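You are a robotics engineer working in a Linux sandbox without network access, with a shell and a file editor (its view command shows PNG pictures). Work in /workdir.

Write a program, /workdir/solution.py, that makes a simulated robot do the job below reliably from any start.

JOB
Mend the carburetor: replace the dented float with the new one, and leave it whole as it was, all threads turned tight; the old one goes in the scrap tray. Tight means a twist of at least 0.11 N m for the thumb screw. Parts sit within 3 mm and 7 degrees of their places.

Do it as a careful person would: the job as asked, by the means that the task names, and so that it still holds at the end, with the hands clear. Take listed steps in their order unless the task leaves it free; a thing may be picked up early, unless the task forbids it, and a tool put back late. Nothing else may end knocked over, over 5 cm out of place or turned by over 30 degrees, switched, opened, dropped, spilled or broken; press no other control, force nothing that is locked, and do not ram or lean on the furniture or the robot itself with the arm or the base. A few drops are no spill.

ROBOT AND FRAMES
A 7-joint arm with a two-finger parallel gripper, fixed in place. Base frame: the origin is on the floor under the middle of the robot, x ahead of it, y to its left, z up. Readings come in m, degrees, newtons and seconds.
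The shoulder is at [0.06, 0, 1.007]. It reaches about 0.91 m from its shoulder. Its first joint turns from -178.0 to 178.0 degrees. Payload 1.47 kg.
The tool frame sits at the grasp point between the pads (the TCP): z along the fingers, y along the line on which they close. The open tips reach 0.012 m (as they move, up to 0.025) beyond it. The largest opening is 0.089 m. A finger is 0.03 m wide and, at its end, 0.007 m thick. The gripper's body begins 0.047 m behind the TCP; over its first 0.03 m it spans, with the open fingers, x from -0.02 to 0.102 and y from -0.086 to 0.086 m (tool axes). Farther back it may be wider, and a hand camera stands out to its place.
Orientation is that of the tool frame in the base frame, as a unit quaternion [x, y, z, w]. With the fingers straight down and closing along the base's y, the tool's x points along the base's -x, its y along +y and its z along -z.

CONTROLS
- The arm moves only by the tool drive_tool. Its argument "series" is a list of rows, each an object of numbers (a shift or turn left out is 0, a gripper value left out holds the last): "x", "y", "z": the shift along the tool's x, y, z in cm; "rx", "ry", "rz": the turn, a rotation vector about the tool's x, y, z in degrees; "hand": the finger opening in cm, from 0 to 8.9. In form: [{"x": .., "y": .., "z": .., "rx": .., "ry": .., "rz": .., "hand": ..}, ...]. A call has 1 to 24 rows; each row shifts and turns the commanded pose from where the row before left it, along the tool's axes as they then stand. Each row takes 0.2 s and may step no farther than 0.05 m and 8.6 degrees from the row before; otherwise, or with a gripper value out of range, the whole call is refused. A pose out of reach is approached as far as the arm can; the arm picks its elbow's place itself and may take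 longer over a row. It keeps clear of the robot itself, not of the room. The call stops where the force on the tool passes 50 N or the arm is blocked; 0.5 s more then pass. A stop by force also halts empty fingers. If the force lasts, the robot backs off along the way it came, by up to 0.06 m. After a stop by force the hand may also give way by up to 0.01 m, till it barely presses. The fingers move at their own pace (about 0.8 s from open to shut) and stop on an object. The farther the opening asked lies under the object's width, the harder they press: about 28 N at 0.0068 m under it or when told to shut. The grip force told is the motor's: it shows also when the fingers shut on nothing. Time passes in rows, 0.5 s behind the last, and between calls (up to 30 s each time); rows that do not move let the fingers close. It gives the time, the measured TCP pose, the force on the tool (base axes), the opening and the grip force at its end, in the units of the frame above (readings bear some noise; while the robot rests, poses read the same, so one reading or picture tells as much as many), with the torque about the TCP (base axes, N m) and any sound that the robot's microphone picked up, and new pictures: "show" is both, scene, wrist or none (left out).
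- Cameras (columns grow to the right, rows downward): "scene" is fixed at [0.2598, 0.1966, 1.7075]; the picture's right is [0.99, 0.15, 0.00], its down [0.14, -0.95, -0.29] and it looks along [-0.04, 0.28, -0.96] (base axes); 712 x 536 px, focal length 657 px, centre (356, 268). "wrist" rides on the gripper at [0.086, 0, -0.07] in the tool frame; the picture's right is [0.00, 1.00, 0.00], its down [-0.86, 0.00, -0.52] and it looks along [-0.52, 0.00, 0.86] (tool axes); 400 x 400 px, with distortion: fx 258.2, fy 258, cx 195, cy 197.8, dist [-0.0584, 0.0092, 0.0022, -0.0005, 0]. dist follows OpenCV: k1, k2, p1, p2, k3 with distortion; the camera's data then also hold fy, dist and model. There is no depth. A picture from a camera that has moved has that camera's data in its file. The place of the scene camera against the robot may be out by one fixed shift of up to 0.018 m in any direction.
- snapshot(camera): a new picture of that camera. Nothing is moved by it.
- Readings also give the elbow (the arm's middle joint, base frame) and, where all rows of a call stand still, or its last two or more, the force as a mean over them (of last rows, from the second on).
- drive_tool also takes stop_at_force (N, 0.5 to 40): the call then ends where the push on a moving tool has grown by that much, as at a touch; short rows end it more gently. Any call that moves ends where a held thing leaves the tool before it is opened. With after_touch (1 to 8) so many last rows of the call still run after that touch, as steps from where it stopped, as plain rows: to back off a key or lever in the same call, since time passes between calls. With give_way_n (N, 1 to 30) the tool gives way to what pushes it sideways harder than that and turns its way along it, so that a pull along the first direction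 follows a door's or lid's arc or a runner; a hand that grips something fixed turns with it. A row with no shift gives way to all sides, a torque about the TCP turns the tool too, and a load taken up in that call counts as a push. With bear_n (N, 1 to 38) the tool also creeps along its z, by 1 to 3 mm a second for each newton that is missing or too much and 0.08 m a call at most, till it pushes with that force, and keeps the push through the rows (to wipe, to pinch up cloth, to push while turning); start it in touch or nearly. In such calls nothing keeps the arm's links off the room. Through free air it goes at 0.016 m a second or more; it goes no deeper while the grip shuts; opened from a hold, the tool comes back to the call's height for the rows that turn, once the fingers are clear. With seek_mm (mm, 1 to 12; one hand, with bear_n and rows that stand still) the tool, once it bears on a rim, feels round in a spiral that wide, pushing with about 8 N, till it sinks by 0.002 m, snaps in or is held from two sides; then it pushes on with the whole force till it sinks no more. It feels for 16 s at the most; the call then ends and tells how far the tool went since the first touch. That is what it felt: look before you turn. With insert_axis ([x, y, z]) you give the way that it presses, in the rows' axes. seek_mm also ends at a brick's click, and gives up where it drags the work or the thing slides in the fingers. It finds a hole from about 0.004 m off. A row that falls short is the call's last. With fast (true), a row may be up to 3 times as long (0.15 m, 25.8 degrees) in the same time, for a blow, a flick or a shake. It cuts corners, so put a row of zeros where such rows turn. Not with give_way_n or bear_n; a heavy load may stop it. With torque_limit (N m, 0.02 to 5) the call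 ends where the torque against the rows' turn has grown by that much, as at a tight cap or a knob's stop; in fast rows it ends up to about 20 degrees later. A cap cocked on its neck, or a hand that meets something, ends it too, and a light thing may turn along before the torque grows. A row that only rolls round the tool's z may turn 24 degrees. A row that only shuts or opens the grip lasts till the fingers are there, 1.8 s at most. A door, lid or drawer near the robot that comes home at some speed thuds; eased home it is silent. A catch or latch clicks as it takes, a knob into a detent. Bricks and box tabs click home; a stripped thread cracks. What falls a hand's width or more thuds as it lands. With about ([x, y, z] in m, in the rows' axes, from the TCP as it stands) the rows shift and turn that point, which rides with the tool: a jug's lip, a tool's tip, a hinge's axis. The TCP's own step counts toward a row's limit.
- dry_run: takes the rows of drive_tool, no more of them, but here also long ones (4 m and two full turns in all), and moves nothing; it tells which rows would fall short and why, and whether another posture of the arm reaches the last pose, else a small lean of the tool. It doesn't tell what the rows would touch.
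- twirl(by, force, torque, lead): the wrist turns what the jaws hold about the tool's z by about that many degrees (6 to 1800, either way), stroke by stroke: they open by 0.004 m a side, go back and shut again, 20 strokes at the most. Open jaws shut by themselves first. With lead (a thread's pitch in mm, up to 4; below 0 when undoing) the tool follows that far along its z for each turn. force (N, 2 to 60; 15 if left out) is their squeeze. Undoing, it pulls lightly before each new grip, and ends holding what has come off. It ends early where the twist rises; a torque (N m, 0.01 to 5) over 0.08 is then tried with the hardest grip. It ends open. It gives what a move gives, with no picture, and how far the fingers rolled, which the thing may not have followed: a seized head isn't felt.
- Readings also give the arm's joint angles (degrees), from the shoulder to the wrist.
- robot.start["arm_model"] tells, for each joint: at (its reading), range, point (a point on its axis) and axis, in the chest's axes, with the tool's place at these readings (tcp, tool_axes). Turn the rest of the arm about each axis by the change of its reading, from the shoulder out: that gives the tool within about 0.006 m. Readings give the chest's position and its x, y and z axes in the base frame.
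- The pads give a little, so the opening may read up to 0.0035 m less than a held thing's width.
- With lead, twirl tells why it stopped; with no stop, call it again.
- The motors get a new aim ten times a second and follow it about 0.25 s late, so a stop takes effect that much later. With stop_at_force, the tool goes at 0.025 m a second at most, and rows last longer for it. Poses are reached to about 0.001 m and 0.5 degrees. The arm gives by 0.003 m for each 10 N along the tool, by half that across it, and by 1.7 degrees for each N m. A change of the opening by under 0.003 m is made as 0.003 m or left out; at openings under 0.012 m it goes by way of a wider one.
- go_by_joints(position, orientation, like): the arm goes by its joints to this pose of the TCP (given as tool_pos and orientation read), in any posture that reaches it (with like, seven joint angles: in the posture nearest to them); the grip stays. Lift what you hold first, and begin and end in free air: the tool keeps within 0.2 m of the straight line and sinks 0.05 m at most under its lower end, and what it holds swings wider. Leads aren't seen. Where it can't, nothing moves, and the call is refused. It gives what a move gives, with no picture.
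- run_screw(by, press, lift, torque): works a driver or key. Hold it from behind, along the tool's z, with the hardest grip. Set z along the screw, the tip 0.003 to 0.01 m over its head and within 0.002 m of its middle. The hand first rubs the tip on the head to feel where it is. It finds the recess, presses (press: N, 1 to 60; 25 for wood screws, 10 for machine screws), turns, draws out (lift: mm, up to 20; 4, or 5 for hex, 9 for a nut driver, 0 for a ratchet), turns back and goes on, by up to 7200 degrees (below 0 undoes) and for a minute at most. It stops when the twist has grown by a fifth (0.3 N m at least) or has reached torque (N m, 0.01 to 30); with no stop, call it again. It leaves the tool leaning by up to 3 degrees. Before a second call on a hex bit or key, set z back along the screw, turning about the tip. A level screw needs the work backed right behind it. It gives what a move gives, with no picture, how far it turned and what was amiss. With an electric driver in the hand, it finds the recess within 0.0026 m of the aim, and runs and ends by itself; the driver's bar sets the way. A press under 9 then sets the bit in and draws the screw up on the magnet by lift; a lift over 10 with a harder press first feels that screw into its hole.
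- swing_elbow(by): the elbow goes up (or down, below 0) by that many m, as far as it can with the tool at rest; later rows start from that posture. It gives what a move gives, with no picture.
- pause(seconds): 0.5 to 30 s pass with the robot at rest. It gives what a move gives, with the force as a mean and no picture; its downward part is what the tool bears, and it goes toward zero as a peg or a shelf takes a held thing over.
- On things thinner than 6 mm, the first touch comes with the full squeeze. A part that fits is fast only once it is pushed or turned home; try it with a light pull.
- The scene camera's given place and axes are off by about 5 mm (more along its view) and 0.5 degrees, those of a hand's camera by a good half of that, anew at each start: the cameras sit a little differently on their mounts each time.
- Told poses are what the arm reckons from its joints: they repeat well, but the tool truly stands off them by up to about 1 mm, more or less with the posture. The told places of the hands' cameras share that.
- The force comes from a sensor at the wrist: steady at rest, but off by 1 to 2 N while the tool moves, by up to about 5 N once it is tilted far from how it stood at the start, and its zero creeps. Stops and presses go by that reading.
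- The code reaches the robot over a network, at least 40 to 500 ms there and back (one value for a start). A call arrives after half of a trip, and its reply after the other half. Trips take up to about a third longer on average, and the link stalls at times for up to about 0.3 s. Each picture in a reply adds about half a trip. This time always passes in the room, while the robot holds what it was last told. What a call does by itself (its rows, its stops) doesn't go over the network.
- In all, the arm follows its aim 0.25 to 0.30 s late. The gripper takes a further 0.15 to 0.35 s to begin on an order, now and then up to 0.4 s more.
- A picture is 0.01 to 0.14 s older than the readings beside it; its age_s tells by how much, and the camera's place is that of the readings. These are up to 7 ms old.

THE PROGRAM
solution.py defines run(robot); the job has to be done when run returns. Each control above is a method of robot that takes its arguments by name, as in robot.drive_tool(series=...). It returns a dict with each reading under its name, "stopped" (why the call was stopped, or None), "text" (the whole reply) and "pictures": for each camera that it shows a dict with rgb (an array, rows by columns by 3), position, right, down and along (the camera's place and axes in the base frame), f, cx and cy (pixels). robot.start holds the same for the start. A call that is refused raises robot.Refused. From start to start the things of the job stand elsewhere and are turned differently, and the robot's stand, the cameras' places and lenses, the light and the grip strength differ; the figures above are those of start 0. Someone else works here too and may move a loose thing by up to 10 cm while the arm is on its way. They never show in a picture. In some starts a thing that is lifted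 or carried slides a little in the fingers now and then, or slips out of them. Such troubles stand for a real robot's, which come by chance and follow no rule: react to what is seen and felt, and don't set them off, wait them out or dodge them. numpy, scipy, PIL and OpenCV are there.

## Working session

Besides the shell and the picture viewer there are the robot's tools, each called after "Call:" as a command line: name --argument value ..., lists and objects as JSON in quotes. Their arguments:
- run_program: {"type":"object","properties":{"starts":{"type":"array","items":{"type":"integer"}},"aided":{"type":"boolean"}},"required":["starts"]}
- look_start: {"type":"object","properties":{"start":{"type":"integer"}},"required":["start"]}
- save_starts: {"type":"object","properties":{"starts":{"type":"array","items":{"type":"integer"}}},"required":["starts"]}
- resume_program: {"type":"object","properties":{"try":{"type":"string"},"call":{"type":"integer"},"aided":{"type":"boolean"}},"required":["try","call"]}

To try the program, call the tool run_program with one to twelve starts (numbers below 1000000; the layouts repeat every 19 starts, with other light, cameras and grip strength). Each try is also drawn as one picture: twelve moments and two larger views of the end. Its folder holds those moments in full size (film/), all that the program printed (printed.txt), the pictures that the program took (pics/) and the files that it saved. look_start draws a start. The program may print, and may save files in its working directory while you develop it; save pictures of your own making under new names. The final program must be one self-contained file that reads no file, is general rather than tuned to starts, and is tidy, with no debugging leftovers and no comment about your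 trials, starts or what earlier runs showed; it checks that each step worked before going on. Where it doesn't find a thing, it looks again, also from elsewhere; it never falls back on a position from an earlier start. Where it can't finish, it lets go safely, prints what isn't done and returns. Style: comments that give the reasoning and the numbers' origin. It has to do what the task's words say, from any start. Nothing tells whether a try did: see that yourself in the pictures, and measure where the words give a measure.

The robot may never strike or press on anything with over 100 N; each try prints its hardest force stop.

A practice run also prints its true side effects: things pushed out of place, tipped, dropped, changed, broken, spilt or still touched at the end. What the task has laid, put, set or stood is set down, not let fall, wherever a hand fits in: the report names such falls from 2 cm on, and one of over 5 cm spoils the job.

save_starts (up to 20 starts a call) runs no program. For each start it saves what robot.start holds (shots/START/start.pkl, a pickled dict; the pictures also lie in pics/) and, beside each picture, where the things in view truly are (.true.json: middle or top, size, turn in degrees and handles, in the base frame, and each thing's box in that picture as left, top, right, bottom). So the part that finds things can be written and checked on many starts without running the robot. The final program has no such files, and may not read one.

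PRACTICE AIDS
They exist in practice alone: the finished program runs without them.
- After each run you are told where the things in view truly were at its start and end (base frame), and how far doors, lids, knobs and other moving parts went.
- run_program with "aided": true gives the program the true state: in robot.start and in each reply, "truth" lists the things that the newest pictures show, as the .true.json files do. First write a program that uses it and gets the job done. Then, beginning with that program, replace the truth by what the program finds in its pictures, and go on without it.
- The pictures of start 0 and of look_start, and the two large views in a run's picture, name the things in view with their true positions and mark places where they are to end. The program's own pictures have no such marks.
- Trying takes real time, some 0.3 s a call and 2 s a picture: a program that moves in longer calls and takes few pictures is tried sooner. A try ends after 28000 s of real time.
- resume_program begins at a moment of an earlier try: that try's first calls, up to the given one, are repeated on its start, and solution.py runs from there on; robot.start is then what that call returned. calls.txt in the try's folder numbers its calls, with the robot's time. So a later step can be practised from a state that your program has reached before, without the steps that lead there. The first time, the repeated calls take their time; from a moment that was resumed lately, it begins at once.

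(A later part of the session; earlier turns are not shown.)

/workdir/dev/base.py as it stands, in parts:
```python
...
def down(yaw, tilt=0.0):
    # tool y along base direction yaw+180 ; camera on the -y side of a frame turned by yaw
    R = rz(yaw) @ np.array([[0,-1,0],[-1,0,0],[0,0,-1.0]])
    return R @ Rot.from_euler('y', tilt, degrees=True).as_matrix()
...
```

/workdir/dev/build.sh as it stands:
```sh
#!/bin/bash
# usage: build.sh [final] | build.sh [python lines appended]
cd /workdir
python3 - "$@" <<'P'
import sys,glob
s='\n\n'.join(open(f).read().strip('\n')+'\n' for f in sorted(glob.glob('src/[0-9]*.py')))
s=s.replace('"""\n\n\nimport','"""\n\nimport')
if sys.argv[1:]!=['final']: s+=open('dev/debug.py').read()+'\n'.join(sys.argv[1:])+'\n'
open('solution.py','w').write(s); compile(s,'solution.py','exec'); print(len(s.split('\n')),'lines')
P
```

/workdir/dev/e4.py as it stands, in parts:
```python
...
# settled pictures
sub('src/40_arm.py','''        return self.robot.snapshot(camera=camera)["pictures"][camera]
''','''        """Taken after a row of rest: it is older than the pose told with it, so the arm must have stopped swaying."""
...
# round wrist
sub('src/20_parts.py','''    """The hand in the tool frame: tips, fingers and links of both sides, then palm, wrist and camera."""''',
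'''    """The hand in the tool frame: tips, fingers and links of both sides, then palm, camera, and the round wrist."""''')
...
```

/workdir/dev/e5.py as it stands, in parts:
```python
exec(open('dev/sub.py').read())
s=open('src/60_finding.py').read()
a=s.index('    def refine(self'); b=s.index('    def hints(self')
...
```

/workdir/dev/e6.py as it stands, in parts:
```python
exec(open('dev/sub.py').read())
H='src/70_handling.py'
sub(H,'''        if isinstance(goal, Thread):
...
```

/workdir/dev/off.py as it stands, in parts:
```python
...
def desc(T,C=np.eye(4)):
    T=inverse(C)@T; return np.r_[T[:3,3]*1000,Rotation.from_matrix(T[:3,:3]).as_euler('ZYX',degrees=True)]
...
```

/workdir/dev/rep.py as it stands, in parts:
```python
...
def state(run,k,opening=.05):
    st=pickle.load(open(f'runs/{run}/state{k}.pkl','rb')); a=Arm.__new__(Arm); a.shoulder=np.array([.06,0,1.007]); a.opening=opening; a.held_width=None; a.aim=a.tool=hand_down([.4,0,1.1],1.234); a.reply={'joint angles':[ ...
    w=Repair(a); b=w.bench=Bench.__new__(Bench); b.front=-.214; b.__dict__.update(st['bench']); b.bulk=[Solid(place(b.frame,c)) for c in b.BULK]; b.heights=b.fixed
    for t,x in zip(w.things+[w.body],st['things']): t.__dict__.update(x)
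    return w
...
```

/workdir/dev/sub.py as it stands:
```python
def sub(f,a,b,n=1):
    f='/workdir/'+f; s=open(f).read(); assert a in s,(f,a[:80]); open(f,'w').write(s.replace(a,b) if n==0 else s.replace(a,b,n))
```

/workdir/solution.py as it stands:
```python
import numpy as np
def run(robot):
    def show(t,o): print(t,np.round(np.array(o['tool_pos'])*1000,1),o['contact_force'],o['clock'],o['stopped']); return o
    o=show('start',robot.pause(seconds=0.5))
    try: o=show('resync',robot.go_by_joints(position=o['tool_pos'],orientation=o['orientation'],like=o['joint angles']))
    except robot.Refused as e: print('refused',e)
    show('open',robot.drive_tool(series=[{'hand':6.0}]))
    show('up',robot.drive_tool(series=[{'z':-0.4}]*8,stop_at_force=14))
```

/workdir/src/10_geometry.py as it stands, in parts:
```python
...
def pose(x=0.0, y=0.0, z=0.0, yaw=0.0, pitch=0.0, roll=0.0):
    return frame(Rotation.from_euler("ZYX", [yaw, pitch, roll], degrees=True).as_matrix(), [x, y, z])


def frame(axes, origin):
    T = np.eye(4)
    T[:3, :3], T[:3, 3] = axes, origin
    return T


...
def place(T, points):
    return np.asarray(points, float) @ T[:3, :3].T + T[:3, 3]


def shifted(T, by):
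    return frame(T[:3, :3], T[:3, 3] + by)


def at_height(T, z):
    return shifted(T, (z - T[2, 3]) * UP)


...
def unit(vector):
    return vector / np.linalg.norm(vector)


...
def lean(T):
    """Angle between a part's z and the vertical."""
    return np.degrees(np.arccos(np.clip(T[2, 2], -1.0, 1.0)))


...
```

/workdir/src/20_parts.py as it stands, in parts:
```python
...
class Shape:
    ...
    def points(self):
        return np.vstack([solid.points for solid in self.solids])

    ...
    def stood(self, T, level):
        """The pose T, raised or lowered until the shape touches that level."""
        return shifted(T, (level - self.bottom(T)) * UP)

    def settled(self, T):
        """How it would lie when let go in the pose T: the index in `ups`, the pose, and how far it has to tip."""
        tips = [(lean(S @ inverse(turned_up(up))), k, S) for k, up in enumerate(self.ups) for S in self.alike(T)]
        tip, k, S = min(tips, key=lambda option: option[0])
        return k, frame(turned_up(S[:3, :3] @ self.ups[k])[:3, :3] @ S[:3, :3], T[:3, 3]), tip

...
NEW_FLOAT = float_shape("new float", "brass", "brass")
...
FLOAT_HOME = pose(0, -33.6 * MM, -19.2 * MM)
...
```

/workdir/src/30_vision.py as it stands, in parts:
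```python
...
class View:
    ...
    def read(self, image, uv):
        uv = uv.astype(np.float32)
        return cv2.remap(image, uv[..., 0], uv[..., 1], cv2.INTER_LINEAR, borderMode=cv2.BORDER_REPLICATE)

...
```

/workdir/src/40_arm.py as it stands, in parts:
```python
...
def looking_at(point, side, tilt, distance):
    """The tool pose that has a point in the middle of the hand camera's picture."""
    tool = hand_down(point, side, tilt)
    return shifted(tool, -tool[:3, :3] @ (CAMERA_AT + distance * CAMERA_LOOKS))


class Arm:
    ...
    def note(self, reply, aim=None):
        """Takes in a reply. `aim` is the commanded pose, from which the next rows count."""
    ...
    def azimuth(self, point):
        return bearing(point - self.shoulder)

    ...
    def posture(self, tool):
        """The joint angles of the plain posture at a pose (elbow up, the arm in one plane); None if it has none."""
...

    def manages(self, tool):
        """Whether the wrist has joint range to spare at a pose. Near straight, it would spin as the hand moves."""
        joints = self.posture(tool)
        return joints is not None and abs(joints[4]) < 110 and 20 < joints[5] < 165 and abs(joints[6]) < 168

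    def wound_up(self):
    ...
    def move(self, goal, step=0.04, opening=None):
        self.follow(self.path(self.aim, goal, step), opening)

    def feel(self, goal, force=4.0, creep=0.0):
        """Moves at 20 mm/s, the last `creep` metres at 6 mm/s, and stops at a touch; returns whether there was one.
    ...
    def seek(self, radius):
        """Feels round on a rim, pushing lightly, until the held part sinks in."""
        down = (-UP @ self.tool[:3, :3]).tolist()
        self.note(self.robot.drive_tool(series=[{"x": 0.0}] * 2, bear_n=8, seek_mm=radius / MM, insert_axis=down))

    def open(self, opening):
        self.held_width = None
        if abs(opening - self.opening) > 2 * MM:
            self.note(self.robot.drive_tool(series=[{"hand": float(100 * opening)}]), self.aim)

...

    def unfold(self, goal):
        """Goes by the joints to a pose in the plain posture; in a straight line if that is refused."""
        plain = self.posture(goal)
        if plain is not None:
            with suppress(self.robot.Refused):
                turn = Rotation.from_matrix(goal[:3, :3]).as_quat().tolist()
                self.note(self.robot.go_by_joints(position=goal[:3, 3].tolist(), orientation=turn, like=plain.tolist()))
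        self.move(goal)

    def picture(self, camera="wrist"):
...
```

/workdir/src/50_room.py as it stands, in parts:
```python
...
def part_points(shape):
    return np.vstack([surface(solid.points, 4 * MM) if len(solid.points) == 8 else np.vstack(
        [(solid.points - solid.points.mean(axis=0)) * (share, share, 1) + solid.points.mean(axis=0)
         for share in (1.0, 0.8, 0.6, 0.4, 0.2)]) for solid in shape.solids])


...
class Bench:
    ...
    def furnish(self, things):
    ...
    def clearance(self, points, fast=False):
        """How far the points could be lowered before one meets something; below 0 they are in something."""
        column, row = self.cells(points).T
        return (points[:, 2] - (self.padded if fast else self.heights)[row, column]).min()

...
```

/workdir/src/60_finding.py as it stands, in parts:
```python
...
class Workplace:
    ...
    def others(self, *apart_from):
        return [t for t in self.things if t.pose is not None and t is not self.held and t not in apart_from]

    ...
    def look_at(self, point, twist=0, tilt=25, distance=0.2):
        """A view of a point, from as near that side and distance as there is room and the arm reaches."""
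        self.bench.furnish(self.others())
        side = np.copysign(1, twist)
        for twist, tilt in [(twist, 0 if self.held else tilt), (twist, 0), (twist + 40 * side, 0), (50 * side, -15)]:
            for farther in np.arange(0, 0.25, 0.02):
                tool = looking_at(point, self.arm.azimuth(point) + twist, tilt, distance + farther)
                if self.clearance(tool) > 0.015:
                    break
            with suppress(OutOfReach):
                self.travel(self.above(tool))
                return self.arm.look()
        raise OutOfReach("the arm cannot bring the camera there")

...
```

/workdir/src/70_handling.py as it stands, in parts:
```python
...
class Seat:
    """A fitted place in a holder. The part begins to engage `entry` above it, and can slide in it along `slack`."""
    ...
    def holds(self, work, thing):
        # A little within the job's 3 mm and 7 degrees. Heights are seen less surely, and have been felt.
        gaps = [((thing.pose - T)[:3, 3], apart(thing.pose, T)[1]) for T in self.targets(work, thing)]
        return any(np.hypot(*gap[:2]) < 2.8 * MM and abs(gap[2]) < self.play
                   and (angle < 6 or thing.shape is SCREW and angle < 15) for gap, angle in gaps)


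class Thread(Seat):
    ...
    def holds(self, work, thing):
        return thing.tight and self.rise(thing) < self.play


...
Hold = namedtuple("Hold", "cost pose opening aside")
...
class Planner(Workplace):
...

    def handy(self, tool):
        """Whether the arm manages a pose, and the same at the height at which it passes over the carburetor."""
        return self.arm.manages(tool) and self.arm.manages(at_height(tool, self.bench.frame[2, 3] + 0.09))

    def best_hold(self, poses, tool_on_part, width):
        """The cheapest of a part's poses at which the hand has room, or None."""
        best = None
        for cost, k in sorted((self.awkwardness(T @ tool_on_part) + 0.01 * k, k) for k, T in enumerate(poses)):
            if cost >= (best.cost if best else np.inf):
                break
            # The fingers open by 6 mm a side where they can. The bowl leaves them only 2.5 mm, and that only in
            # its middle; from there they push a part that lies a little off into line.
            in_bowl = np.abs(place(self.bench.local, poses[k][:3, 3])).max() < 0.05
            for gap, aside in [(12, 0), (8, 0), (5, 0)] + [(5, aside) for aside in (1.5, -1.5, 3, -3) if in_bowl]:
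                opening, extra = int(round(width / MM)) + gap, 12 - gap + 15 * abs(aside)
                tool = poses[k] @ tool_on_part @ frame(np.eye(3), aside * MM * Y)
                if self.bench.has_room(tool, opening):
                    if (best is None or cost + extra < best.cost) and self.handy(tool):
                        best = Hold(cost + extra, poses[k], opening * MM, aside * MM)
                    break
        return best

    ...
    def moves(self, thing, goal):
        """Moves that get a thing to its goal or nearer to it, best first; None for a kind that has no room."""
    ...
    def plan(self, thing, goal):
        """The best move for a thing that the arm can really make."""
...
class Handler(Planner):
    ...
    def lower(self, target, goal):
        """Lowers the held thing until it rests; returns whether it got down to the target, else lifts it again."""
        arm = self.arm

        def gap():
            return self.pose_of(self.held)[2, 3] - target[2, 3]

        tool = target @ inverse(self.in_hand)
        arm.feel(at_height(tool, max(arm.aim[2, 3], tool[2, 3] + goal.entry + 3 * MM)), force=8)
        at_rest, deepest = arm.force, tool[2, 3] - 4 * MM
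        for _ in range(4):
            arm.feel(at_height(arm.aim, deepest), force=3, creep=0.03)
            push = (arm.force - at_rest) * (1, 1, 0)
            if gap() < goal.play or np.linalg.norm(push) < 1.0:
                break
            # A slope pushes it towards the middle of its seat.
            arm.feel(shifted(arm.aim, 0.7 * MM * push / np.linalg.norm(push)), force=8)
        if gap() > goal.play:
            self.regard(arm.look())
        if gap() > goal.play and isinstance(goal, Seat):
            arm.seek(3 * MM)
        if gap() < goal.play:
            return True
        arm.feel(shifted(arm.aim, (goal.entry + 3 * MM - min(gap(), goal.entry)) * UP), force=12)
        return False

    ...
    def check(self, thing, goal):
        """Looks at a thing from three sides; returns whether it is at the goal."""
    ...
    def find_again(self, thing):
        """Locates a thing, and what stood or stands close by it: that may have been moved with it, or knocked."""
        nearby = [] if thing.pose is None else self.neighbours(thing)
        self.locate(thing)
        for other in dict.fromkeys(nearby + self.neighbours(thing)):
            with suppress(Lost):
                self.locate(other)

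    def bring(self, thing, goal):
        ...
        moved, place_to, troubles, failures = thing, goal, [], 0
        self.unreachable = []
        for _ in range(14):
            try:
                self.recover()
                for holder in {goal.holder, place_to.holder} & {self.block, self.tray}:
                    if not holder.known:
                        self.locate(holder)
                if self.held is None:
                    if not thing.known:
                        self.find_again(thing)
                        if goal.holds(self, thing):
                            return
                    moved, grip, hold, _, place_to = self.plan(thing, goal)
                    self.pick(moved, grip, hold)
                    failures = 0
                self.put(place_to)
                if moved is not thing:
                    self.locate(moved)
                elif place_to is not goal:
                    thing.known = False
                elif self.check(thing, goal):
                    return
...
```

```bash
cd /workdir && cp -r src dev/src_024 && cat > /tmp/e1.py <<'E'
exec(open('dev/sub.py').read())
sub('src/40_arm.py','''    def manages(self, tool):
        """Whether the wrist has joint range to spare at a pose. Near straight, it would spin as the hand moves."""
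        joints = self.posture(tool)
        return joints is not None and abs(joints[4]) < 110 and 20 < joints[5] < 165 and abs(joints[6]) < 168
''','''    def strain(self, tool):
        """How bad a pose is for the wrist; infinite near a joint's end. Almost straight, it spins as the hand moves."""
        joints = self.posture(tool)
        if joints is None or abs(joints[4]) > 150 or not 8 < joints[5] < 165 or abs(joints[6]) > 170:
            return np.inf
        return 4 * max(25 - joints[5], 0) + max(abs(joints[4]) - 90, 0)
''')
sub('src/70_handling.py','''    def handy(self, tool):
        """Whether the arm manages a pose, and the same at the height at which it passes over the carburetor."""
        return self.arm.manages(tool) and self.arm.manages(at_height(tool, self.bench.frame[2, 3] + 0.09))
''','''    def strain(self, tool):
        """The wrist's strain at a pose, or above it at the height at which the hand passes over the carburetor."""
        return max(self.arm.strain(T) for T in (tool, at_height(tool, self.bench.frame[2, 3] + 0.09)))
''')
sub('src/70_handling.py','''                    if (best is None or cost + extra < best.cost) and self.handy(tool):
                        best = Hold(cost + extra, poses[k], opening * MM, aside * MM)
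                    break
''','''                    total = cost + extra + self.strain(tool)
                    if total < (best.cost if best else np.inf):
                        best = Hold(total, poses[k], opening * MM, aside * MM)
                    break
''')
sub('src/60_finding.py','''        for twist, tilt in [(twist, 0 if self.held else tilt), (twist, 0), (twist + 40 * side, 0), (50 * side, -15)]:
            for farther in np.arange(0, 0.25, 0.02):
                tool = looking_at(point, self.arm.azimuth(point) + twist, tilt, distance + farther)
''','''        # Twist, tilt, and how far the whole view leans back towards the robot, which serves for far points.
        for twist, tilt, back in [(twist, tilt, 0), (twist, 0, 0), (twist + 40 * side, 0, 0), (50 * side, -15, 0),
                                  (twist, tilt, 20), (twist, tilt, 35)]:
            pivot = pose(*point, yaw=self.arm.azimuth(point), pitch=-back)
            for farther in np.arange(0, 0.25, 0.02):
                tool = pivot @ looking_at(np.zeros(3), twist, 0 if self.held else tilt, distance + farther)
''')
sub('src/40_arm.py','''        self.note(self.robot.drive_tool(series=[{"x": 0.0}] * 2, bear_n=8, seek_mm=radius / MM, insert_axis=down))
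''','''        self.note(self.robot.drive_tool(series=[{"x": 0.0}] * 2, bear_n=8, seek_mm=radius / MM, insert_axis=down))
        # A search that is given up leaves the arm's aim out on its spiral; an absolute order puts that right.
        self.go_by_joints(self.tool, self.reply["joint angles"])
''')
sub('src/40_arm.py','''    def unfold(self, goal):
        """Goes by the joints to a pose in the plain posture; in a straight line if that is refused."""
        plain = self.posture(goal)
        if plain is not None:
            with suppress(self.robot.Refused):
                turn = Rotation.from_matrix(goal[:3, :3]).as_quat().tolist()
                self.note(self.robot.go_by_joints(position=goal[:3, 3].tolist(), orientation=turn, like=plain.tolist()))
        self.move(goal)
''','''    def go_by_joints(self, goal, joints):
        turn = Rotation.from_matrix(goal[:3, :3]).as_quat().tolist()
        with suppress(self.robot.Refused):
            self.note(self.robot.go_by_joints(position=goal[:3, 3].tolist(), orientation=turn,
                                              like=[float(angle) for angle in joints]))

    def unfold(self, goal):
        """Goes by the joints to a pose in the plain posture; in a straight line if that is refused."""
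        plain = self.posture(goal)
        if plain is not None:
            self.go_by_joints(goal, plain)
        self.move(goal)
''')
sub('src/70_handling.py','''        for _ in range(4):
            arm.feel(at_height(arm.aim, deepest), force=3, creep=0.03)
            push = (arm.force - at_rest) * (1, 1, 0)
            if gap() < goal.play or np.linalg.norm(push) < 1.0:
                break
            # A slope pushes it towards the middle of its seat.
            arm.feel(shifted(arm.aim, 0.7 * MM * push / np.linalg.norm(push)), force=8)
''','''        # The second push is firmer, since a light one also ends at a mere graze.
        for force in (3, 6, 3, 3):
            arm.feel(at_height(arm.aim, deepest), force=force, creep=0.03)
            push = (arm.force - at_rest) * (1, 1, 0)
            if gap() < goal.play:
                break
            # A slope pushes it towards the middle of its seat.
            if np.linalg.norm(push) > 1.0:
                arm.feel(shifted(arm.aim, 0.7 * MM * unit(push)), force=8)
            elif force > 3:
                break
''')
E
python3 /tmp/e1.py; cat dev/debug.py; cat dev/rep.py; dev/L.sh 024_start58 1 2000 200 | grep -n -i -B14 -A12 'seek' | head -120
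```

```text
# ======== development logging (not in the final build) ========
import pickle as _pk, time as _tm, traceback as _tb, os as _os, warnings as _w; _w.simplefilter("ignore")
_LOG=open('log.txt','w'); _S={'n':0,'clock':0,'pics':[],'truth':{},'work':None,'depth':0}
np.set_printoptions(precision=1,suppress=True,linewidth=220)
def _log(*a): print(f"{_S['n']:4d} {_S['clock']:6.1f}"+'  '*_S['depth'],*a,file=_LOG,flush=True)
def _d(T,ref=None):
    if T is None: return 'None'
    w=_S['work']
    if ref is None: ref=w.bench.frame if w and w.bench else np.eye(4)
    T=inverse(ref)@T; return '[%.1f %.1f %.1f | %.1f %.1f %.1f]'%(*(T[:3,3]*1000),*Rotation.from_matrix(T[:3,:3]).as_euler('ZYX',degrees=True))
class _Proxy:
    def __init__(s,r): s.r=r; s.start=r.start; s.Refused=r.Refused
    def __getattr__(s,name):
        def call(**kw):
            try: o=getattr(s.r,name)(**kw)
            except s.Refused as e: _log('REFUSED',name,str(e)[:150]); raise
            _S['n']+=1; _S['clock']=o.get('clock',_S['clock'])
            if 'show' in kw:
                p=o['pictures'][kw['show']]
                _S['pics'].append(dict(pic=p,tool=frame(Rotation.from_quat(o['orientation']).as_matrix(),o['tool_pos']),w=o['grip_width'],cam=kw['show'],truth=o.get('truth'),n=_S['n'],tag=_S.get('step',''),fits=[]))
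                t=o.get('truth'); t=t['things'] if isinstance(t,dict) else t
                _S['truth']=t or []
                _log('PIC',len(_S['pics'])-1)
            elif name=='dry_run': 'would fall short' in o and _log('dry',o['text'][:150])
            else:
                T=frame(Rotation.from_quat(o['orientation']).as_matrix(),o['tool_pos'])
                _log(name[:5],len(kw.get('series',[])),{k:v for k,v in kw.items() if k not in('series','position','orientation','like')} or '',_d(T),'F',o['contact_force'],'w',o['grip_width'],'J',' '.join('%.0f'%j for j in o['joint angles']),(o['stopped'] or '')[:90],
                     {k:v for k,v in o.items() if k not in('clock','tool_pos','orientation','contact_force','grip_width','joint angles','stopped','text','pictures','truth','elbow','chest position','chest axes','mean force','stops so far','stopped in row 2',"joints allow a turn about the tool's z of")+(('ft_torque','grip_force') if name!='twirl' else ())} or '')
            return o
        return call
def _truth(thing,T=None):
    w=_S['work']; nm={'baffle':'bowl baffle'}.get(thing.shape.name,thing.shape.name)
    c=[x for x in _S['truth'] if x['name']==nm and 'centre' in x]
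    if not c or not w.bench or (thing.pose is None and T is None): return ''
    T=w.pose_of(thing) if T is None else T
    x=min(c,key=lambda x:np.linalg.norm(np.array(x['centre'])-T[:3,3]))
    m=place(T,(thing.shape.points.min(0)+thing.shape.points.max(0))/2)
    return 'TRUTH-est %s yaw %.0f tilt %s'%((np.array(x['centre'])-m)@w.bench.frame[:3,:3]*1000,wrap(x['yaw']-bearing(w.bench.frame[:3,0])),x.get('tilt'))
def _wrap(cls,name,after=None):
    f=getattr(cls,name)
    def g(self,*a,**k):
        lab=name+' '+' '.join(x.shape.name if isinstance(x,Thing) else type(x).__name__ for x in a if isinstance(x,(Thing,Seat,Bin,Parking)))
        if after is None: _log('>',lab); _S['step']=lab
        _S['depth']+=1; t=_tm.process_time()
        try: r=f(self,*a,**k)
        except Exception as e:
            _S['depth']-=1
            if not hasattr(e,'told'): _log('!!',lab,type(e).__name__,e); e.told=1
            raise
        _S['depth']-=1
        if after: _log('=',lab,after(self,r,*a),'cpu %.1f'%(_tm.process_time()-t) if _tm.process_time()-t>.5 else '')
        return r
    setattr(cls,name,g)
_fit0=fit
def fit(shape,T,views,*a,**k):
    f=_fit0(shape,T,views,*a,**k); _S['last']=f; _S.setdefault('fits',[]).append(f); del _S['fits'][:-6]; return f
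def _mark(views,thing,T):
    if T is not None:
      for p in _S['pics'][-len(views):]: p['fits'].append((thing.shape.name,T))
def _f(f): return 'sup %.2f seen %.2f col %.2f'%(f.support,f.seen,f.colour)
_wrap(Repair,'lower',lambda s,r,t,g:f'{r} gap {1000*(s.pose_of(s.held)[2,3]-t[2,3]):.1f} target {_d(t)}')
for _n in ('bring','pick','put','check','locate','survey','unscrew','screw_in'): _wrap(Repair,_n)
_wrap(Repair,'refit',lambda s,r,t,v,*a:(_mark(v,t,_S['last'].pose),f"{r} {_d(_S['last'].pose)} {_f(_S['last'])} {_truth(t)}")[1])
def _conf(s,t,v,f=Repair.confirm):
    b=t.pose
    try: f(s,t,v)
    finally:
        F=_S['last']; _mark([v],t,F.pose); _log('= confirm',t.shape.name,t.known,_d(b),'d',(F.pose-b)[:3,3]@s.bench.frame[:3,:3]*1000,'%.1f'%apart(b,F.pose)[1],_f(F),_truth(t))
Repair.confirm=_conf
_wrap(Repair,'regard',lambda s,r,v:(_mark([v],s.held,s.arm.tool@s.in_hand),f"{_d(s.in_hand,np.eye(4))} taken {_d(s.as_taken,np.eye(4))} {_rg(s)} {_truth(s.held)}")[1])
def _rg(s):
    o=[]
    for L in (_S['fits'][:3],_S['fits'][3:]):
        f=max(L,key=lambda f:f.support); D=inverse(s.arm.tool)@f.pose
        o.append('(%.2f %s %.1f)'%(f.support,(D-s.as_taken)[:3,3]*1000,np.degrees(turn_vector(D[:3,:3]@s.as_taken[:3,:3].T)[1])))
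    return ' '.join(o)
_wrap(Repair,'refine',lambda s,r,t,T,v,*a:(_mark(v,t,r.pose),f"{_d(r.pose)} {_f(r)} {_truth(t,r.pose)}")[1])
_wrap(Repair,'search',lambda s,r,t,*a:' '.join(_d(f.pose)+'%.2f'%merit(f) for f in r[:2]))
_wrap(Repair,'recognise',lambda s,r,t,p,v:f"{_d(r.pose)} {merit(r):.2f}")
_wrap(Repair,"plan",lambda s,r,t,g:f"{r.thing.shape.name if r.thing is not t else str()} grip {_d(r.grip.tool,np.eye(4))} cost {r.grip.cost}+{r.start.cost:.0f}+{r.end.cost:.0f} tool {_d(r.start.pose@r.grip.tool)} to {_d(r.end.pose@r.grip.tool)} open {r.start.opening} -> {type(r.goal).__name__}")
_run0=run
def _save():
    w=_S['work']; _pk.dump(dict(pics=_S['pics'],correction=w.arm.correction,wood=w.arm.wood,C=w.bench.frame if w.bench else None),open('shots.pkl','wb'))
_steps0=Repair.steps
RESUME=None
def _steps(self):
    _S['work']=self; out=[]; L=_steps0(self); first=0
    if RESUME:
        st=_pk.load(open(RESUME,'rb')); first=st['k']; _S['n']=st['n']+_S.get('extra',0)
        self.arm.correction,self.arm.wood=st['correction'],st['wood']
        b=self.bench=Bench.__new__(Bench); b.front=-.214; b.__dict__.update(st['bench']); b.bulk=[Solid(place(b.frame,c)) for c in b.BULK]; b.furnish([])
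        for t,x in zip(self.things+[self.body],st['things']): t.__dict__.update(x)
    for k,(name,f) in enumerate(L):
        def g(f=f,k=k,name=name):
            if k:
                _pk.dump(dict(k=k,n=_S['n'],correction=self.arm.correction,wood=self.arm.wood,bench={a:v for a,v in self.bench.__dict__.items() if a not in('bulk','heights','padded')},things=[{a:v for a,v in t.__dict__.items() if a!='shape'} for t in self.things+[self.body]]),open(f'state{k}.pkl','wb'))
            _S['k']=k; _log('#### STEP',k,name); f()
            if k==0: _log('cal',_d(self.arm.correction,np.eye(4)),'C',_d(self.body.pose,np.eye(4)),[(t.shape.name,_d(t.pose)) for t in (self.tray,self.block,self.new_float)])
        out.append((name,g))
    return out[first:LAST]
LAST=None
Repair.steps=_steps
def run(robot):
    P=_Proxy(robot)
    if RESUME:
        P.start=dict(robot.start)
        if 'tool_pos' not in P.start: P.start.update(robot.pause(seconds=0.5)); _S['extra']=1
        if 'arm_model' not in P.start: P.start['arm_model']={'point':[[0.06,0,0]]}
    _plan_faults(robot)
    try: _run0(P)
    except Exception: _log(_tb.format_exc()); print(_tb.format_exc()[-600:])
    finally: _save()
# ---- fault injection: DROPS={step name fragment or number: share of the carry}; chosen by the start's clock-free hash
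DROPS=None
def _plan_faults(robot):
    import zlib
    rng=np.random.default_rng(zlib.crc32(robot.start['pictures']['scene']['rgb'].tobytes())+FAULT_SEED)
    steps=rng.choice(DROPS,size=min(N_DROPS,len(DROPS)),replace=False) if DROPS else []
    _S['drops']={int(k):rng.uniform(0.05,1) for k in steps}; _log('faults',_S['drops'])
FAULT_SEED=0; N_DROPS=2
_travel0=Repair.travel
def _travel(self,goal):
    k=_S.get('k')
    if self.held and k in _S.get('drops',{}) and _S['step'].startswith('put') and not (self.held.shape is SCREW and abs(abs(place(self.bench.local,goal[:3,3])[0])-.13)<1e-4 and int(_S['drops'][k]*1000)%2):
        u=_S['drops'].pop(k); arm=self.arm; self.bench.furnish(self.others())
        level=max(arm.aim[2,3],goal[2,3]); level+=max(0.012-min(self.clearance(T) for T in arm.path(at_height(arm.aim,level),at_height(goal,level),0.012)),0)
        arm.move(at_height(arm.aim,level),0.025)
        P=arm.path(arm.aim,at_height(goal,level),0.025); P=P[:max(1,int(round(u*len(P))))]
        while len(P)>20: arm.follow(P[:10]); P=P[10:]
        rows=arm.rows(P); w=arm.held_width; rows[max(len(rows)-3,0)]['hand']=float(100*(w+0.012))
        _log('INJECT drop',self.held.shape.name,u); arm.robot.drive_tool(series=rows)
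        arm.note(arm.robot.drive_tool(series=[{'hand':0.0}]),P[-1])
    return _travel0(self,goal)
Repair.travel=_travel
exec(open('dev/off.py').read())
SH={s.name:s for s in (BODY,HORN,SCREW,BAFFLE,NEW_FLOAT,OLD_FLOAT,BLOCK,TRAY)}
def load(run):
    D=pickle.load(open(f'runs/{run}/shots.pkl','rb'))
    V=[View(p['pic'],D['wood'].get(p['cam'],bench_colour([p['pic']])),camera_pose(p['pic'])@(D['correction'] if p['cam']=='wrist' else np.eye(4)),p['tool'] if p['cam']=='wrist' else None,p['w']) for p in D['pics']]
    return D,V
def byn(D,n): return [i for i,p in enumerate(D['pics']) if p['n']==n][0]
def show(run,ns,whole=False,cols=4,size=400):
    D,V=load(run); idx=[byn(D,n) for n in ns]
    mont([draw(V[i],[(SH[a],T) for a,T in D['pics'][i]['fits']],whole=whole,size=size) for i in idx],cols,'v/m.png',1,[f"{n} {D['pics'][i]['tag']}" for n,i in zip(ns,idx)])
def state(run,k,opening=.05):
    st=pickle.load(open(f'runs/{run}/state{k}.pkl','rb')); a=Arm.__new__(Arm); a.shoulder=np.array([.06,0,1.007]); a.opening=opening; a.held_width=None; a.aim=a.tool=hand_down([.4,0,1.1],1.234); a.reply={'joint angles':[0]*7}; a.wound_up=lambda:False; a.reaches=lambda p:True
    w=Repair(a); b=w.bench=Bench.__new__(Bench); b.front=-.214; b.__dict__.update(st['bench']); b.bulk=[Solid(place(b.frame,c)) for c in b.BULK]; b.heights=b.fixed
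    for t,x in zip(w.things+[w.body],st['things']): t.__dict__.update(x)
    return w
if __name__=='__main__' and len(sys.argv)>2:
    show(sys.argv[1],eval(sys.argv[2]),len(sys.argv)>3 and sys.argv[3]=='w',size=int(sys.argv[4]) if len(sys.argv)>4 else 400)
35-72 > pick screw
36-77 = confirm screw True [-50 -40 18 | -119.9] d [-0.1 -0. -0. ] 1.2 sup 0.81 seen 0.88 col 0.93 T [0.5 0.8 0.1] yaw 0 tilt 0
37-80 = confirm screw True [-50 -40 18 | -119.9] d [-0.2 0. -0. ] 6 sup 0.93 seen 0.78 col 0.95 T [0.6 0.8 0.1] yaw 0 tilt 0
38-81 > unscrew screw
39-82 twirl 0  [-49.7 -39.3 37.5 | -109.4 -0.5 -179.9] F [-0.1, -0.3, 0.1] w 0.0293 J 18 -12 -21 146 -6 46 -159 {'ft_torque': [0.04, -0.01, 0], 'grip_force': 0, 'fingers rolled': -910, 'strokes': 6}
40-84 twirl 0  [-49.8 -39.2 41.1 | -108.9 -0.4 179.8] F [0, -0.2, 0.3] w 0.0296 J 15 -13 -18 146 -5 47 -160 {'ft_torque': [0.02, -0.01, 0], 'grip_force': 0.1, 'fingers rolled': -960, 'strokes': 6}
41-86 twirl 0  [-50.1 -39.6 46.5 | -109.2 -0.3 -179.9] F [-0.4, -0.5, -0.4] w 0.0199 J 15 -13 -18 145 -5 48 -160 it has come off its thread and is still held {'ft_torque': [0.07, -0.06, 0.01], 'grip_forc
42-87 > put Seat
43-94 = regard [0 0 13.2 | -180 5 180] (0.58 [ 0. -0.2 -4.2] 0) (0.77 [-0. -0.2 -3.9] -5) T [-0.5 -2.1 -2.3] yaw -60 tilt 0 
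44-94 = confirm block True [170 94.3 -115 | 179.9] d [-0.2 -0.1 -0. ] 0.1 sup 1.00 seen 0.84 col 1.00 T [0.4 0.7 0.2] yaw 0 tilt 0
45-96 = regard [0.4 0 12.4 | -180 0 180] (0.65 [ 0.4 0. -4.7] 0) (0.71 [ 0.3 0. -4.4] -2.8) T [-0.7 -3.6 -2.9] yaw -60 tilt 5 
46-96 = confirm block True [169.9 94.2 -115 | 179.9] d [-0.3 0.1 -0. ] 0.2 sup 0.79 seen 0.53 col 1.00 T [0.6 0.7 0.2] yaw 0 tilt 0
47-98 drive 21 f3 [148 94.4 -54.9 | 75 0 179.8] F [-0.4, -0.2, 0.4] w 0.0191 J -2 31 -23 110 17 42 -20 TOUCH
48-99 = regard [0 0 12.5 | -180 0 180] (0.62 [-0. -0. -4.6] 0) (0.74 [-0. -0. -4.4] -2.3) T [-0.8 -3.5 -2.5] yaw -60 tilt 0 
49:100 drive 2 SEEK [147.1 95.9 -69.1 | 75 0.2 180] F [-0.4, -0.3, 0.4] w 0.0191 J -3 33 -22 110 18 41 -20 it sank and bears again, or is held from two sides; 
50-100 = lower Seat True gap 3.4 target [147.7 94.3 -85 | -105.2] 
51-102 > check screw Seat
52-111 = refit block True [167.9 92.4 -115 | -176.5] sup 0.97 seen 0.75 col 1.00 T [0.4 0.5 0.2] yaw 4 tilt 0 
53-111 = refine screw [146.1 92.1 -85 | 178.8] sup 0.69 seen 0.92 col 0.88 T [0.2 0.8 0.1] yaw -60 tilt 0 
54-111 #### STEP 3 lift off the air horn
55-111 > bring air horn Parking
56-112 = plan air horn Parking grip [0 31 39.6 | 0 0 180] cost 0+4+2 tool [0 31 39.6 | 0 0 180] to [250 -69 -75.4 | 0 0 180] open 0.06 -> Parking 
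57-112 > pick air horn
58-117 = confirm air horn True [0 0 0 | 0] d [-1. 0.2 0. ] 0.1 sup 0.92 seen 0.93 col 0.64 T [0.9 0.7 0.8] yaw 0 tilt 0
59-120 = confirm air horn True [-0.5 0.1 0 | 0] d [-1. 0.1 0. ] 0.1 sup 0.79 seen 0.90 col 0.51 T [1.4 0.7 0.8] yaw 0 tilt 0
60-122 > put Parking
61-125 drive 11 [251.4 -68.5 59.2 | 0 0.1 179.9] F [-0.2, -0.6, 0.2] w 0.0316 J 11 8 -56 124 8 52 40 the held thing left the tool; 
--
132-268 = lower Seat True gap 0.6 target [0.1 -33.5 -19.3 | 0] 
133-270 > check new float Seat
134-279 = refine new float [-0.4 -34.4 -19.3 | -0.5] sup 0.65 seen 1.00 col 0.93 T [0.8 1.6 0.4] yaw 0 tilt 0 
135-279 #### STEP 7 put the baffle back
136-279 > bring baffle Seat
137-280 = plan baffle Seat grip [0 0 19.1 | 90 0 180] cost 0+1+1 tool [-184.6 -54.7 -83.9 | 90 0 180] to [0.1 -23.9 25.6 | 90 0 -180] open 0.034 -> Seat 
138-280 > pick baffle
139-285 = confirm baffle True [-184.6 -54.7 -103 | 0] d [-0.2 -0.2 0. ] 0.1 sup 0.88 seen 1.00 col 0.54 T [0.2 1.4 1.1] yaw 0 tilt 0
140-288 = confirm baffle True [-184.7 -54.8 -103 | -0.1] d [ 0.1 -0.3 0. ] 0 sup 0.79 seen 0.66 col 0.12 T [0.2 1.4 1.1] yaw 0 tilt 0
141-290 > put Seat
142-294 = regard [0.1 0 18.7 | 90 0 -180] (0.59 [ 0.2 0.4 -0.6] 0) (0.70 [ 0.2 0.5 -0.9] 2.9) T [0.2 1.5 0.6] yaw 0 tilt 0 
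143-296 = regard [0.1 0 18.7 | 90 0 -180] (0.76 [ 0.2 -0.2 0.1] 0) (0.77 [ 0.1 -0.1 0. ] 0.8) T [-0.1 1.2 0.6] yaw 0 tilt 0 
144-298 drive 14 f3 [0.1 -23.7 29.8 | 89.9 0 -179.9] F [-0.5, -0.4, 0.1] w 0.0218 J -27 -7 16 143 3 44 -12 TOUCH
145-299 = regard [0.1 0 18.7 | 90 0 -180] (0.76 [ 0.2 -0.4 0.1] 0) (0.80 [ 0.1 -0.3 -0.2] 2.6) T [0.2 1.2 0.8] yaw 0 tilt 0 
146:300 drive 2 SEEK [1.4 -25.8 25.1 | 90.1 -1 -179.9] F [0.1, 0, 0.4] w 0.0218 J -26 -7 16 144 3 42 -13 it sank and bears again, or is held from two sides; 
147-300 = lower Seat True gap -0.1 target [0.1 -23.9 6.5 | 0] 
148-302 > check baffle Seat
149-311 = refine baffle [0.8 -24.7 6.5 | 0] sup 0.84 seen 0.99 col 0.79 T [0.6 0.5 0.6] yaw 0 tilt 0 
150-311 #### STEP 8 put the air horn back
151-311 > bring air horn Seat
152-312 = plan air horn Seat grip [0 31 39.6 | 0 0 180] cost 0+3+4 tool [218.7 -78.2 -75.4 | -8.8 0 180] to [0.1 31.1 39.6 | 0 0 -180] open 0.06 -> Seat 
153-312 > pick air horn
154-316 = confirm air horn True [214 -108.9 -115 | -8.8] d [-1.2 0.5 -0. ] 0.1 sup 0.94 seen 0.92 col 0.65 T [1.1 0.6 0.8] yaw -9 tilt 0
155-319 = confirm air horn True [213.4 -108.6 -115 | -8.8] d [-0.9 0.5 0. ] 0.1 sup 0.86 seen 0.91 col 0.54 T [1.5 0.4 0.8] yaw -9 tilt 0
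156-321 > put Seat
157-325 = regard [-0.7 31 39.6 | 0 0 180] (0.86 [ 0.6 0.9 -0.9] 0) (0.74 [-0.2 0.9 -0.6] -0.2) T [ 1.1 -0.8 0.8] yaw 0 tilt 0 
158-327 = regard [-0.7 31 39.6 | 0 0 180] (0.94 [ 0.6 0.6 -0.4] 0) (0.98 [ 0.8 0.6 -0.5] 0.3) T [ 1.2 -0.2 0.3] yaw 0 tilt 0 
159-329 drive 14 f3 [0.5 31.5 45.2 | -0.1 0.1 -179.9] F [-0.1, 0, -3] w 0.048 J -38 2 28 131 -1 48 82 TOUCH
160-330 = regard [-0.7 31 39.6 | 0 0 180] (0.95 [ 0.6 0.5 -0.8] 0) (0.98 [ 0.7 0.5 -0.8] 0.2) T [1.4 0.4 1.1] yaw 0 tilt 0 
161:331 drive 2 SEEK [2.4 32.1 36.6 | -0.7 -1.1 179.4] F [3.2, 7.6, 3.2] w 0.048 J -34 3 25 131 -3 47 84 {'the tool went since the first touch': [0.0002, -0.0022, -0.003]}
162-331 = lower Seat True gap -2.6 target [0.1 0.1 -0.1 | 0] 
163-333 !! put Seat OutOfReach the arm fell short
164-335 = plan air horn Seat grip [0 31 39.6 | 0 0 180] cost 0+4+4 tool [0.1 31.1 39.6 | 0 0 -180] to [0.1 31.1 39.6 | 0 0 -180] open 0.06 -> Seat 
165-335 > pick air horn
166-338 = confirm air horn True [0.1 0.1 -0.1 | 0] d [-1.2 -0.2 0. ] 0 sup 0.93 seen 0.92 col 0.64 T [0.9 0.8 0.9] yaw 0 tilt 0
167-341 = confirm air horn True [-0.5 0 -0.1 | 0] d [-1.2 -0.2 0. ] 0.2 sup 0.81 seen 0.90 col 0.50 T [1.5 0.9 0.9] yaw 0 tilt 0
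168-343 > put Seat
169-346 = regard [-0.8 31 39.2 | 0 0 180] (0.78 [ 0.2 0.8 -0.4] 0) (0.77 [-0.1 0.8 -0.3] -0.4) T [ 1.2 -0.2 0.7] yaw 0 tilt 0 
170-348 = regard [-0.8 31 39.2 | 0 0 180] (0.87 [ 0.9 0.7 -0.8] 0) (0.93 [ 1.1 0.7 -0.8] 0.2) T [ 1.6 -0.4 1.3] yaw 0 tilt 0 
171-350 drive 14 f3 [0 31.7 44.3 | 0.1 0.1 179.9] F [0.8, 0.8, -4.6] w 0.048 J -33 2 24 131 -1 48 82 TOUCH
172-352 drive 8 f3 [0.1 32.1 39.1 | 0.1 0 180] F [-0.2, -0.5, -2.9] w 0.048 J -32 2 24 131 -1 47 82 TOUCH
173-352 = lower Seat True gap 0 target [0.1 0.1 -0.1 | 0] 
```

```bash
cd /workdir && cat > /tmp/e2.py <<'E'
exec(open('dev/sub.py').read())
sub('src/70_handling.py','''                if self.held is None:
                    if not thing.known:
                        self.find_again(thing)
''','''                if self.held is None:
                    # The mishap may have come only after the thing was set down.
                    if thing.known and goal.holds(self, thing) and self.check(thing, goal):
                        return
                    if not thing.known:
                        self.find_again(thing)
''')
E
python3 /tmp/e2.py; dev/build.sh; cat dev/off.py | head -30; awk 'length>120' src/*.py; ls runs | tr '\n' ' '; nproc
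```

```text
2163 lines
import sys,glob,pickle; sys.path.insert(0,'dev')
exec(''.join(open(f).read() for f in sorted(glob.glob('src/[0-8]*.py'))))
from mont import mont
np.set_printoptions(precision=2,suppress=True,linewidth=200)
def shots(run): return pickle.load(open(f'runs/{run}/shots.pkl','rb'))
def views(S,c,wood=None):
    fix=frame(turn_matrix(c[3:6]),c[:3]); wood=bench_colour([s['pic'] for s in S]) if wood is None else wood
    mount=np.mean([inverse(frame(s['R'],s['p']))@camera_pose(s['pic']) for s in S],0); u,_,vt=np.linalg.svd(mount[:3,:3]); mount[:3,:3]=u@vt
    return [View(s['pic'],wood,camera_pose(s['pic'])@fix,camera_pose(s['pic'])@inverse(mount),s['w']) for s in S]
def desc(T,C=np.eye(4)):
    T=inverse(C)@T; return np.r_[T[:3,3]*1000,Rotation.from_matrix(T[:3,:3]).as_euler('ZYX',degrees=True)]
def draw(v,items,size=480,margin=12,whole=False):
    E=[e for sh,T in items for e in visible_edges(sh,T,v,())[0]]
    uv=np.vstack([v.project(e[0]) for e in E]) if E and not whole else np.array([[12,12],[388,388.]])
    c=(uv.min(0)+uv.max(0))/2; h=max((uv.max(0)-uv.min(0)).max()/2+margin,20); k=size/(2*h)
    M=np.array([[k,0,size/2-k*c[0]],[0,k,size/2-k*c[1]]])
    im=cv2.warpAffine(v.rgb,M,(size,size),flags=cv2.INTER_CUBIC); im=(255*(im/255.)**.7).astype(np.uint8)
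    for P,n,cue in E:
        px=v.project(P); off,good=find_edges(v,cue,px,n,2.5)
        for p,o,g in zip(px,off,good):
            q=M@[*p,1]; cv2.circle(im,(int(q[0]*4),int(q[1]*4)),5,(0,255,255) if g and abs(o)<1.2 else (255,0,255),-1,cv2.LINE_AA,2)
    return im
               pinches=[((0, 0, 2), X, 22, 0), ((0, 0, -2), Y, 14, 0), ((0, 0, -2), Z, 20, 20), ((34, 0, -10), Z, 4, 60)])
002_start1 003_start1 004_start1 005_start1 006_start1 007_start1 008_start1 009_start19 009_start20 009_start22 009_start23 009_start24 009_start25 009_start26 009_start29 009_start32 009_start33 009_start34 009_start35 010_start1 011_start1 012_start1 013_start1 014_start1 015_start1 016_start0 016_start2 016_start3 016_start4 016_start5 016_start6 017_start0 018_start10 018_start11 018_start12 018_start13 018_start14 018_start15 018_start16 018_start17 018_start18 018_start7 018_start8 018_start9 019_start12 020_start12 021_start38 021_start39 021_start40 021_start41 021_start42 021_start43 021_start44 021_start45 021_start46 021_start47 021_start48 021_start49 022_start39 022_start41 023_start39 023_start40 023_start41 023_start42 023_start43 023_start44 023_start47 023_start48 023_start49 023_start50 024_start51 024_start52 024_start53 024_start54 024_start55 024_start56 024_start57 024_start58 024_start59 024_start60 024_start61 024_start62 025_start58 2
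```

```bash
cd /workdir && cat > /tmp/e3.py <<'E'
exec(open('dev/sub.py').read())
sub('src/20_parts.py','''               pinches=[((0, 0, 2), X, 22, 0), ((0, 0, -2), Y, 14, 0), ((0, 0, -2), Z, 20, 20), ((34, 0, -10), Z, 4, 60)])''','''               pinches=[((0, 0, 2), X, 22, 0), ((0, 0, -2), Y, 14, 0), ((0, 0, -2), Z, 20, 20),
                        ((34, 0, -10), Z, 4, 60)])''')
E
python3 /tmp/e3.py
cat > dev/t24.py <<'E'
import sys,time,warnings; warnings.simplefilter('ignore'); args=sys.argv[1:]; sys.argv=['x']
exec(open('dev/rep.py').read())
from multiprocessing import Pool
import os
runs={}
for d in sorted(glob.glob('runs/0*_start*/state6.pkl')):
    r=d.split('/')[1]; n=int(r.split('start')[1])
    if int(r[:3])>=16: runs[n%19]=r
def trial(a):
    run,seed=a; rng=np.random.default_rng(seed); w=state(run,6); C=w.bench.frame; t=w.new_float
    goal=Seat(w.body,FLOAT_HOME,.009); w.bench.furnish(w.others(t))
    if t.pose is None: return run,seed,None,['nopose'],0
    T=t.pose
    if run=='024_start59': T=NEW_FLOAT.stood(C@pose(.071,-.104,0,yaw=45),w.bench.z)
    T0=T
    while seed:
        d=rng.uniform(-.08,.08,2); T=t.shape.stood(shifted(T0@pose(yaw=rng.uniform(-40,40)),np.r_[d,0]),w.bench.z)
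        if w.bench.clearance(place(T,part_points(t.shape)))>-.0005 and place(w.bench.local,T[:3,3])[1]>-.19: break
    t.pose=T; seq=[]; t0=time.process_time()
    for _ in range(8):
        try: m=w.plan(t,goal)
        except Trouble: seq.append('FAIL'); break
        a,b=m.start.pose@m.grip.tool,m.end.pose@m.grip.tool
        seq.append(type(m.goal).__name__[:3]+('*' if m.thing is not t else '')+'%d/%d s%d/%d'%(180-lean(a),180-lean(b),w.strain(a),w.strain(b)))
        if m.goal is goal: break
        P=m.end.pose; m.thing.pose=P if isinstance(m.goal,Seat) else m.thing.shape.stood(m.thing.shape.settled(P)[1],w.bench.z)
    else: seq.append('FAIL')
    return run,seed,desc(T,C).round().astype(int).tolist()[:4],seq,round(time.process_time()-t0)
if __name__=='__main__':
    print(sorted(runs))
    with Pool() as p: R=p.map(trial,[(runs[k],s) for k in sorted(runs) for s in range(int(args[0]))],1)
    for r in R:
        if r[1]==0 or 'FAIL' in r[3]: print(r)
    from collections import Counter
    print(Counter(' '.join(x[:3] for x in r[3]) for r in R).most_common())
E
OMP_NUM_THREADS=1 timeout 560 python3 -u dev/t24.py 6
```

```text
[0, 1, 2, 3, 4, 5, 7, 8, 9, 10, 11, 12, 13, 14, 15, 16, 17, 18]
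('024_start57', 0, [180, 11, -105, 174], ['Lay0/0 s0/0', 'Sea0/0 s0/0'], 3)
('024_start58', 0, [151, 30, -105, -92], ['Sea0/0 s0/0'], 0)
('024_start59', 0, [71, -104, -105, 45], ['Lay15/15 s56/0', 'Sea0/0 s13/0'], 1)
('024_start60', 0, [201, 9, -105, 177], ['Lay0/0 s0/24', 'Sea0/0 s24/0'], 1)
('024_start61', 0, [184, -68, -105, -136], ['Sea0/0 s2/0'], 0)
('021_start43', 0, [151, 25, -105, -92], ['Sea0/0 s0/0'], 0)
('021_start45', 0, [162, 18, -105, -74], ['Lay0/0 s0/0', 'Sea0/0 s0/0'], 1)
('021_start46', 0, [123, -37, -105, -175], ['Lay0/0 s0/0', 'Sea0/0 s0/0'], 1)
('018_start9', 0, [-113, -40, -105, -42], ['Lay14/15 s20/0', 'Sea0/0 s38/0'], 1)
('023_start48', 0, [168, 3, -105, 133], ['Sea0/0 s5/0'], 0)
('023_start49', 0, [-141, -116, -105, 144], ['Sea0/0 s0/0'], 0)
('023_start49', 4, [-92, -65, -105, -178], ['FAIL'], 3)
('018_start12', 0, [2, -33, -16, -1], ['Lay0/0 s0/0', 'Lay15/59 s1/13', 'Lay30/59 s0/13', 'Sea0/0 s6/0'], 4)
('018_start12', 1, [88, -46, -105, 32], ['FAIL'], 0)
('018_start12', 2, [60, -86, -105, 27], ['FAIL'], 0)
('018_start12', 3, [62, -85, -105, 34], ['FAIL'], 2)
('018_start12', 4, [58, -69, -105, 27], ['FAIL'], 0)
('018_start12', 5, [82, -66, -105, -1], ['FAIL'], 0)
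('024_start51', 0, [201, -62, -105, -33], ['Sea0/0 s0/0'], 0)
('024_start52', 0, [-159, -54, -105, 89], ['Sea0/0 s0/0'], 0)
('024_start52', 4, [-110, -3, -105, 127], ['FAIL'], 1)
('024_start53', 0, [148, -147, -105, -72], ['Sea0/0 s16/0'], 0)
('024_start54', 0, [145, -32, -105, 129], ['Sea0/0 s15/0'], 0)
('024_start55', 0, [-116, 95, -105, -75], ['Lay0/0 s0/15', 'Sea0/0 s17/0'], 0)
('024_start56', 0, [159, -13, -105, -92], ['Sea0/0 s0/0'], 0)
[('Sea', 76), ('Lay Sea', 24), ('FAI', 7), ('Lay Lay Lay Sea', 1)]
```

```bash
cd /workdir && dev/build.sh && cat dev/tr.sh
```

```text
2164 lines
#!/bin/bash
# troubles of a run: tr.sh 018 [max lines each]
for d in $(ls -d /workdir/runs/$1_start* | sort -V); do echo "== ${d##*start}"; awk '/#### STEP/{s=$5} /!!|left the tool|INJECT/{ $2="s" s; print}' $d/log.txt | sed 's/ F \[.*left the tool.*/ SLIP/; s/Trouble //; s/thumb screw/screw/g' | grep -v "slipped out" | cut -c1-120 | awk '{k=$0; sub(/^[0-9]+ /,"",k); if(c[k]++==0){o[n++]=k; f[k]=$1}} END{for(i=0;i<n;i++) print "  " f[o[i]], o[i], (c[o[i]]>1?"x" c[o[i]]:"")}' | head -${2:-8}; done
```

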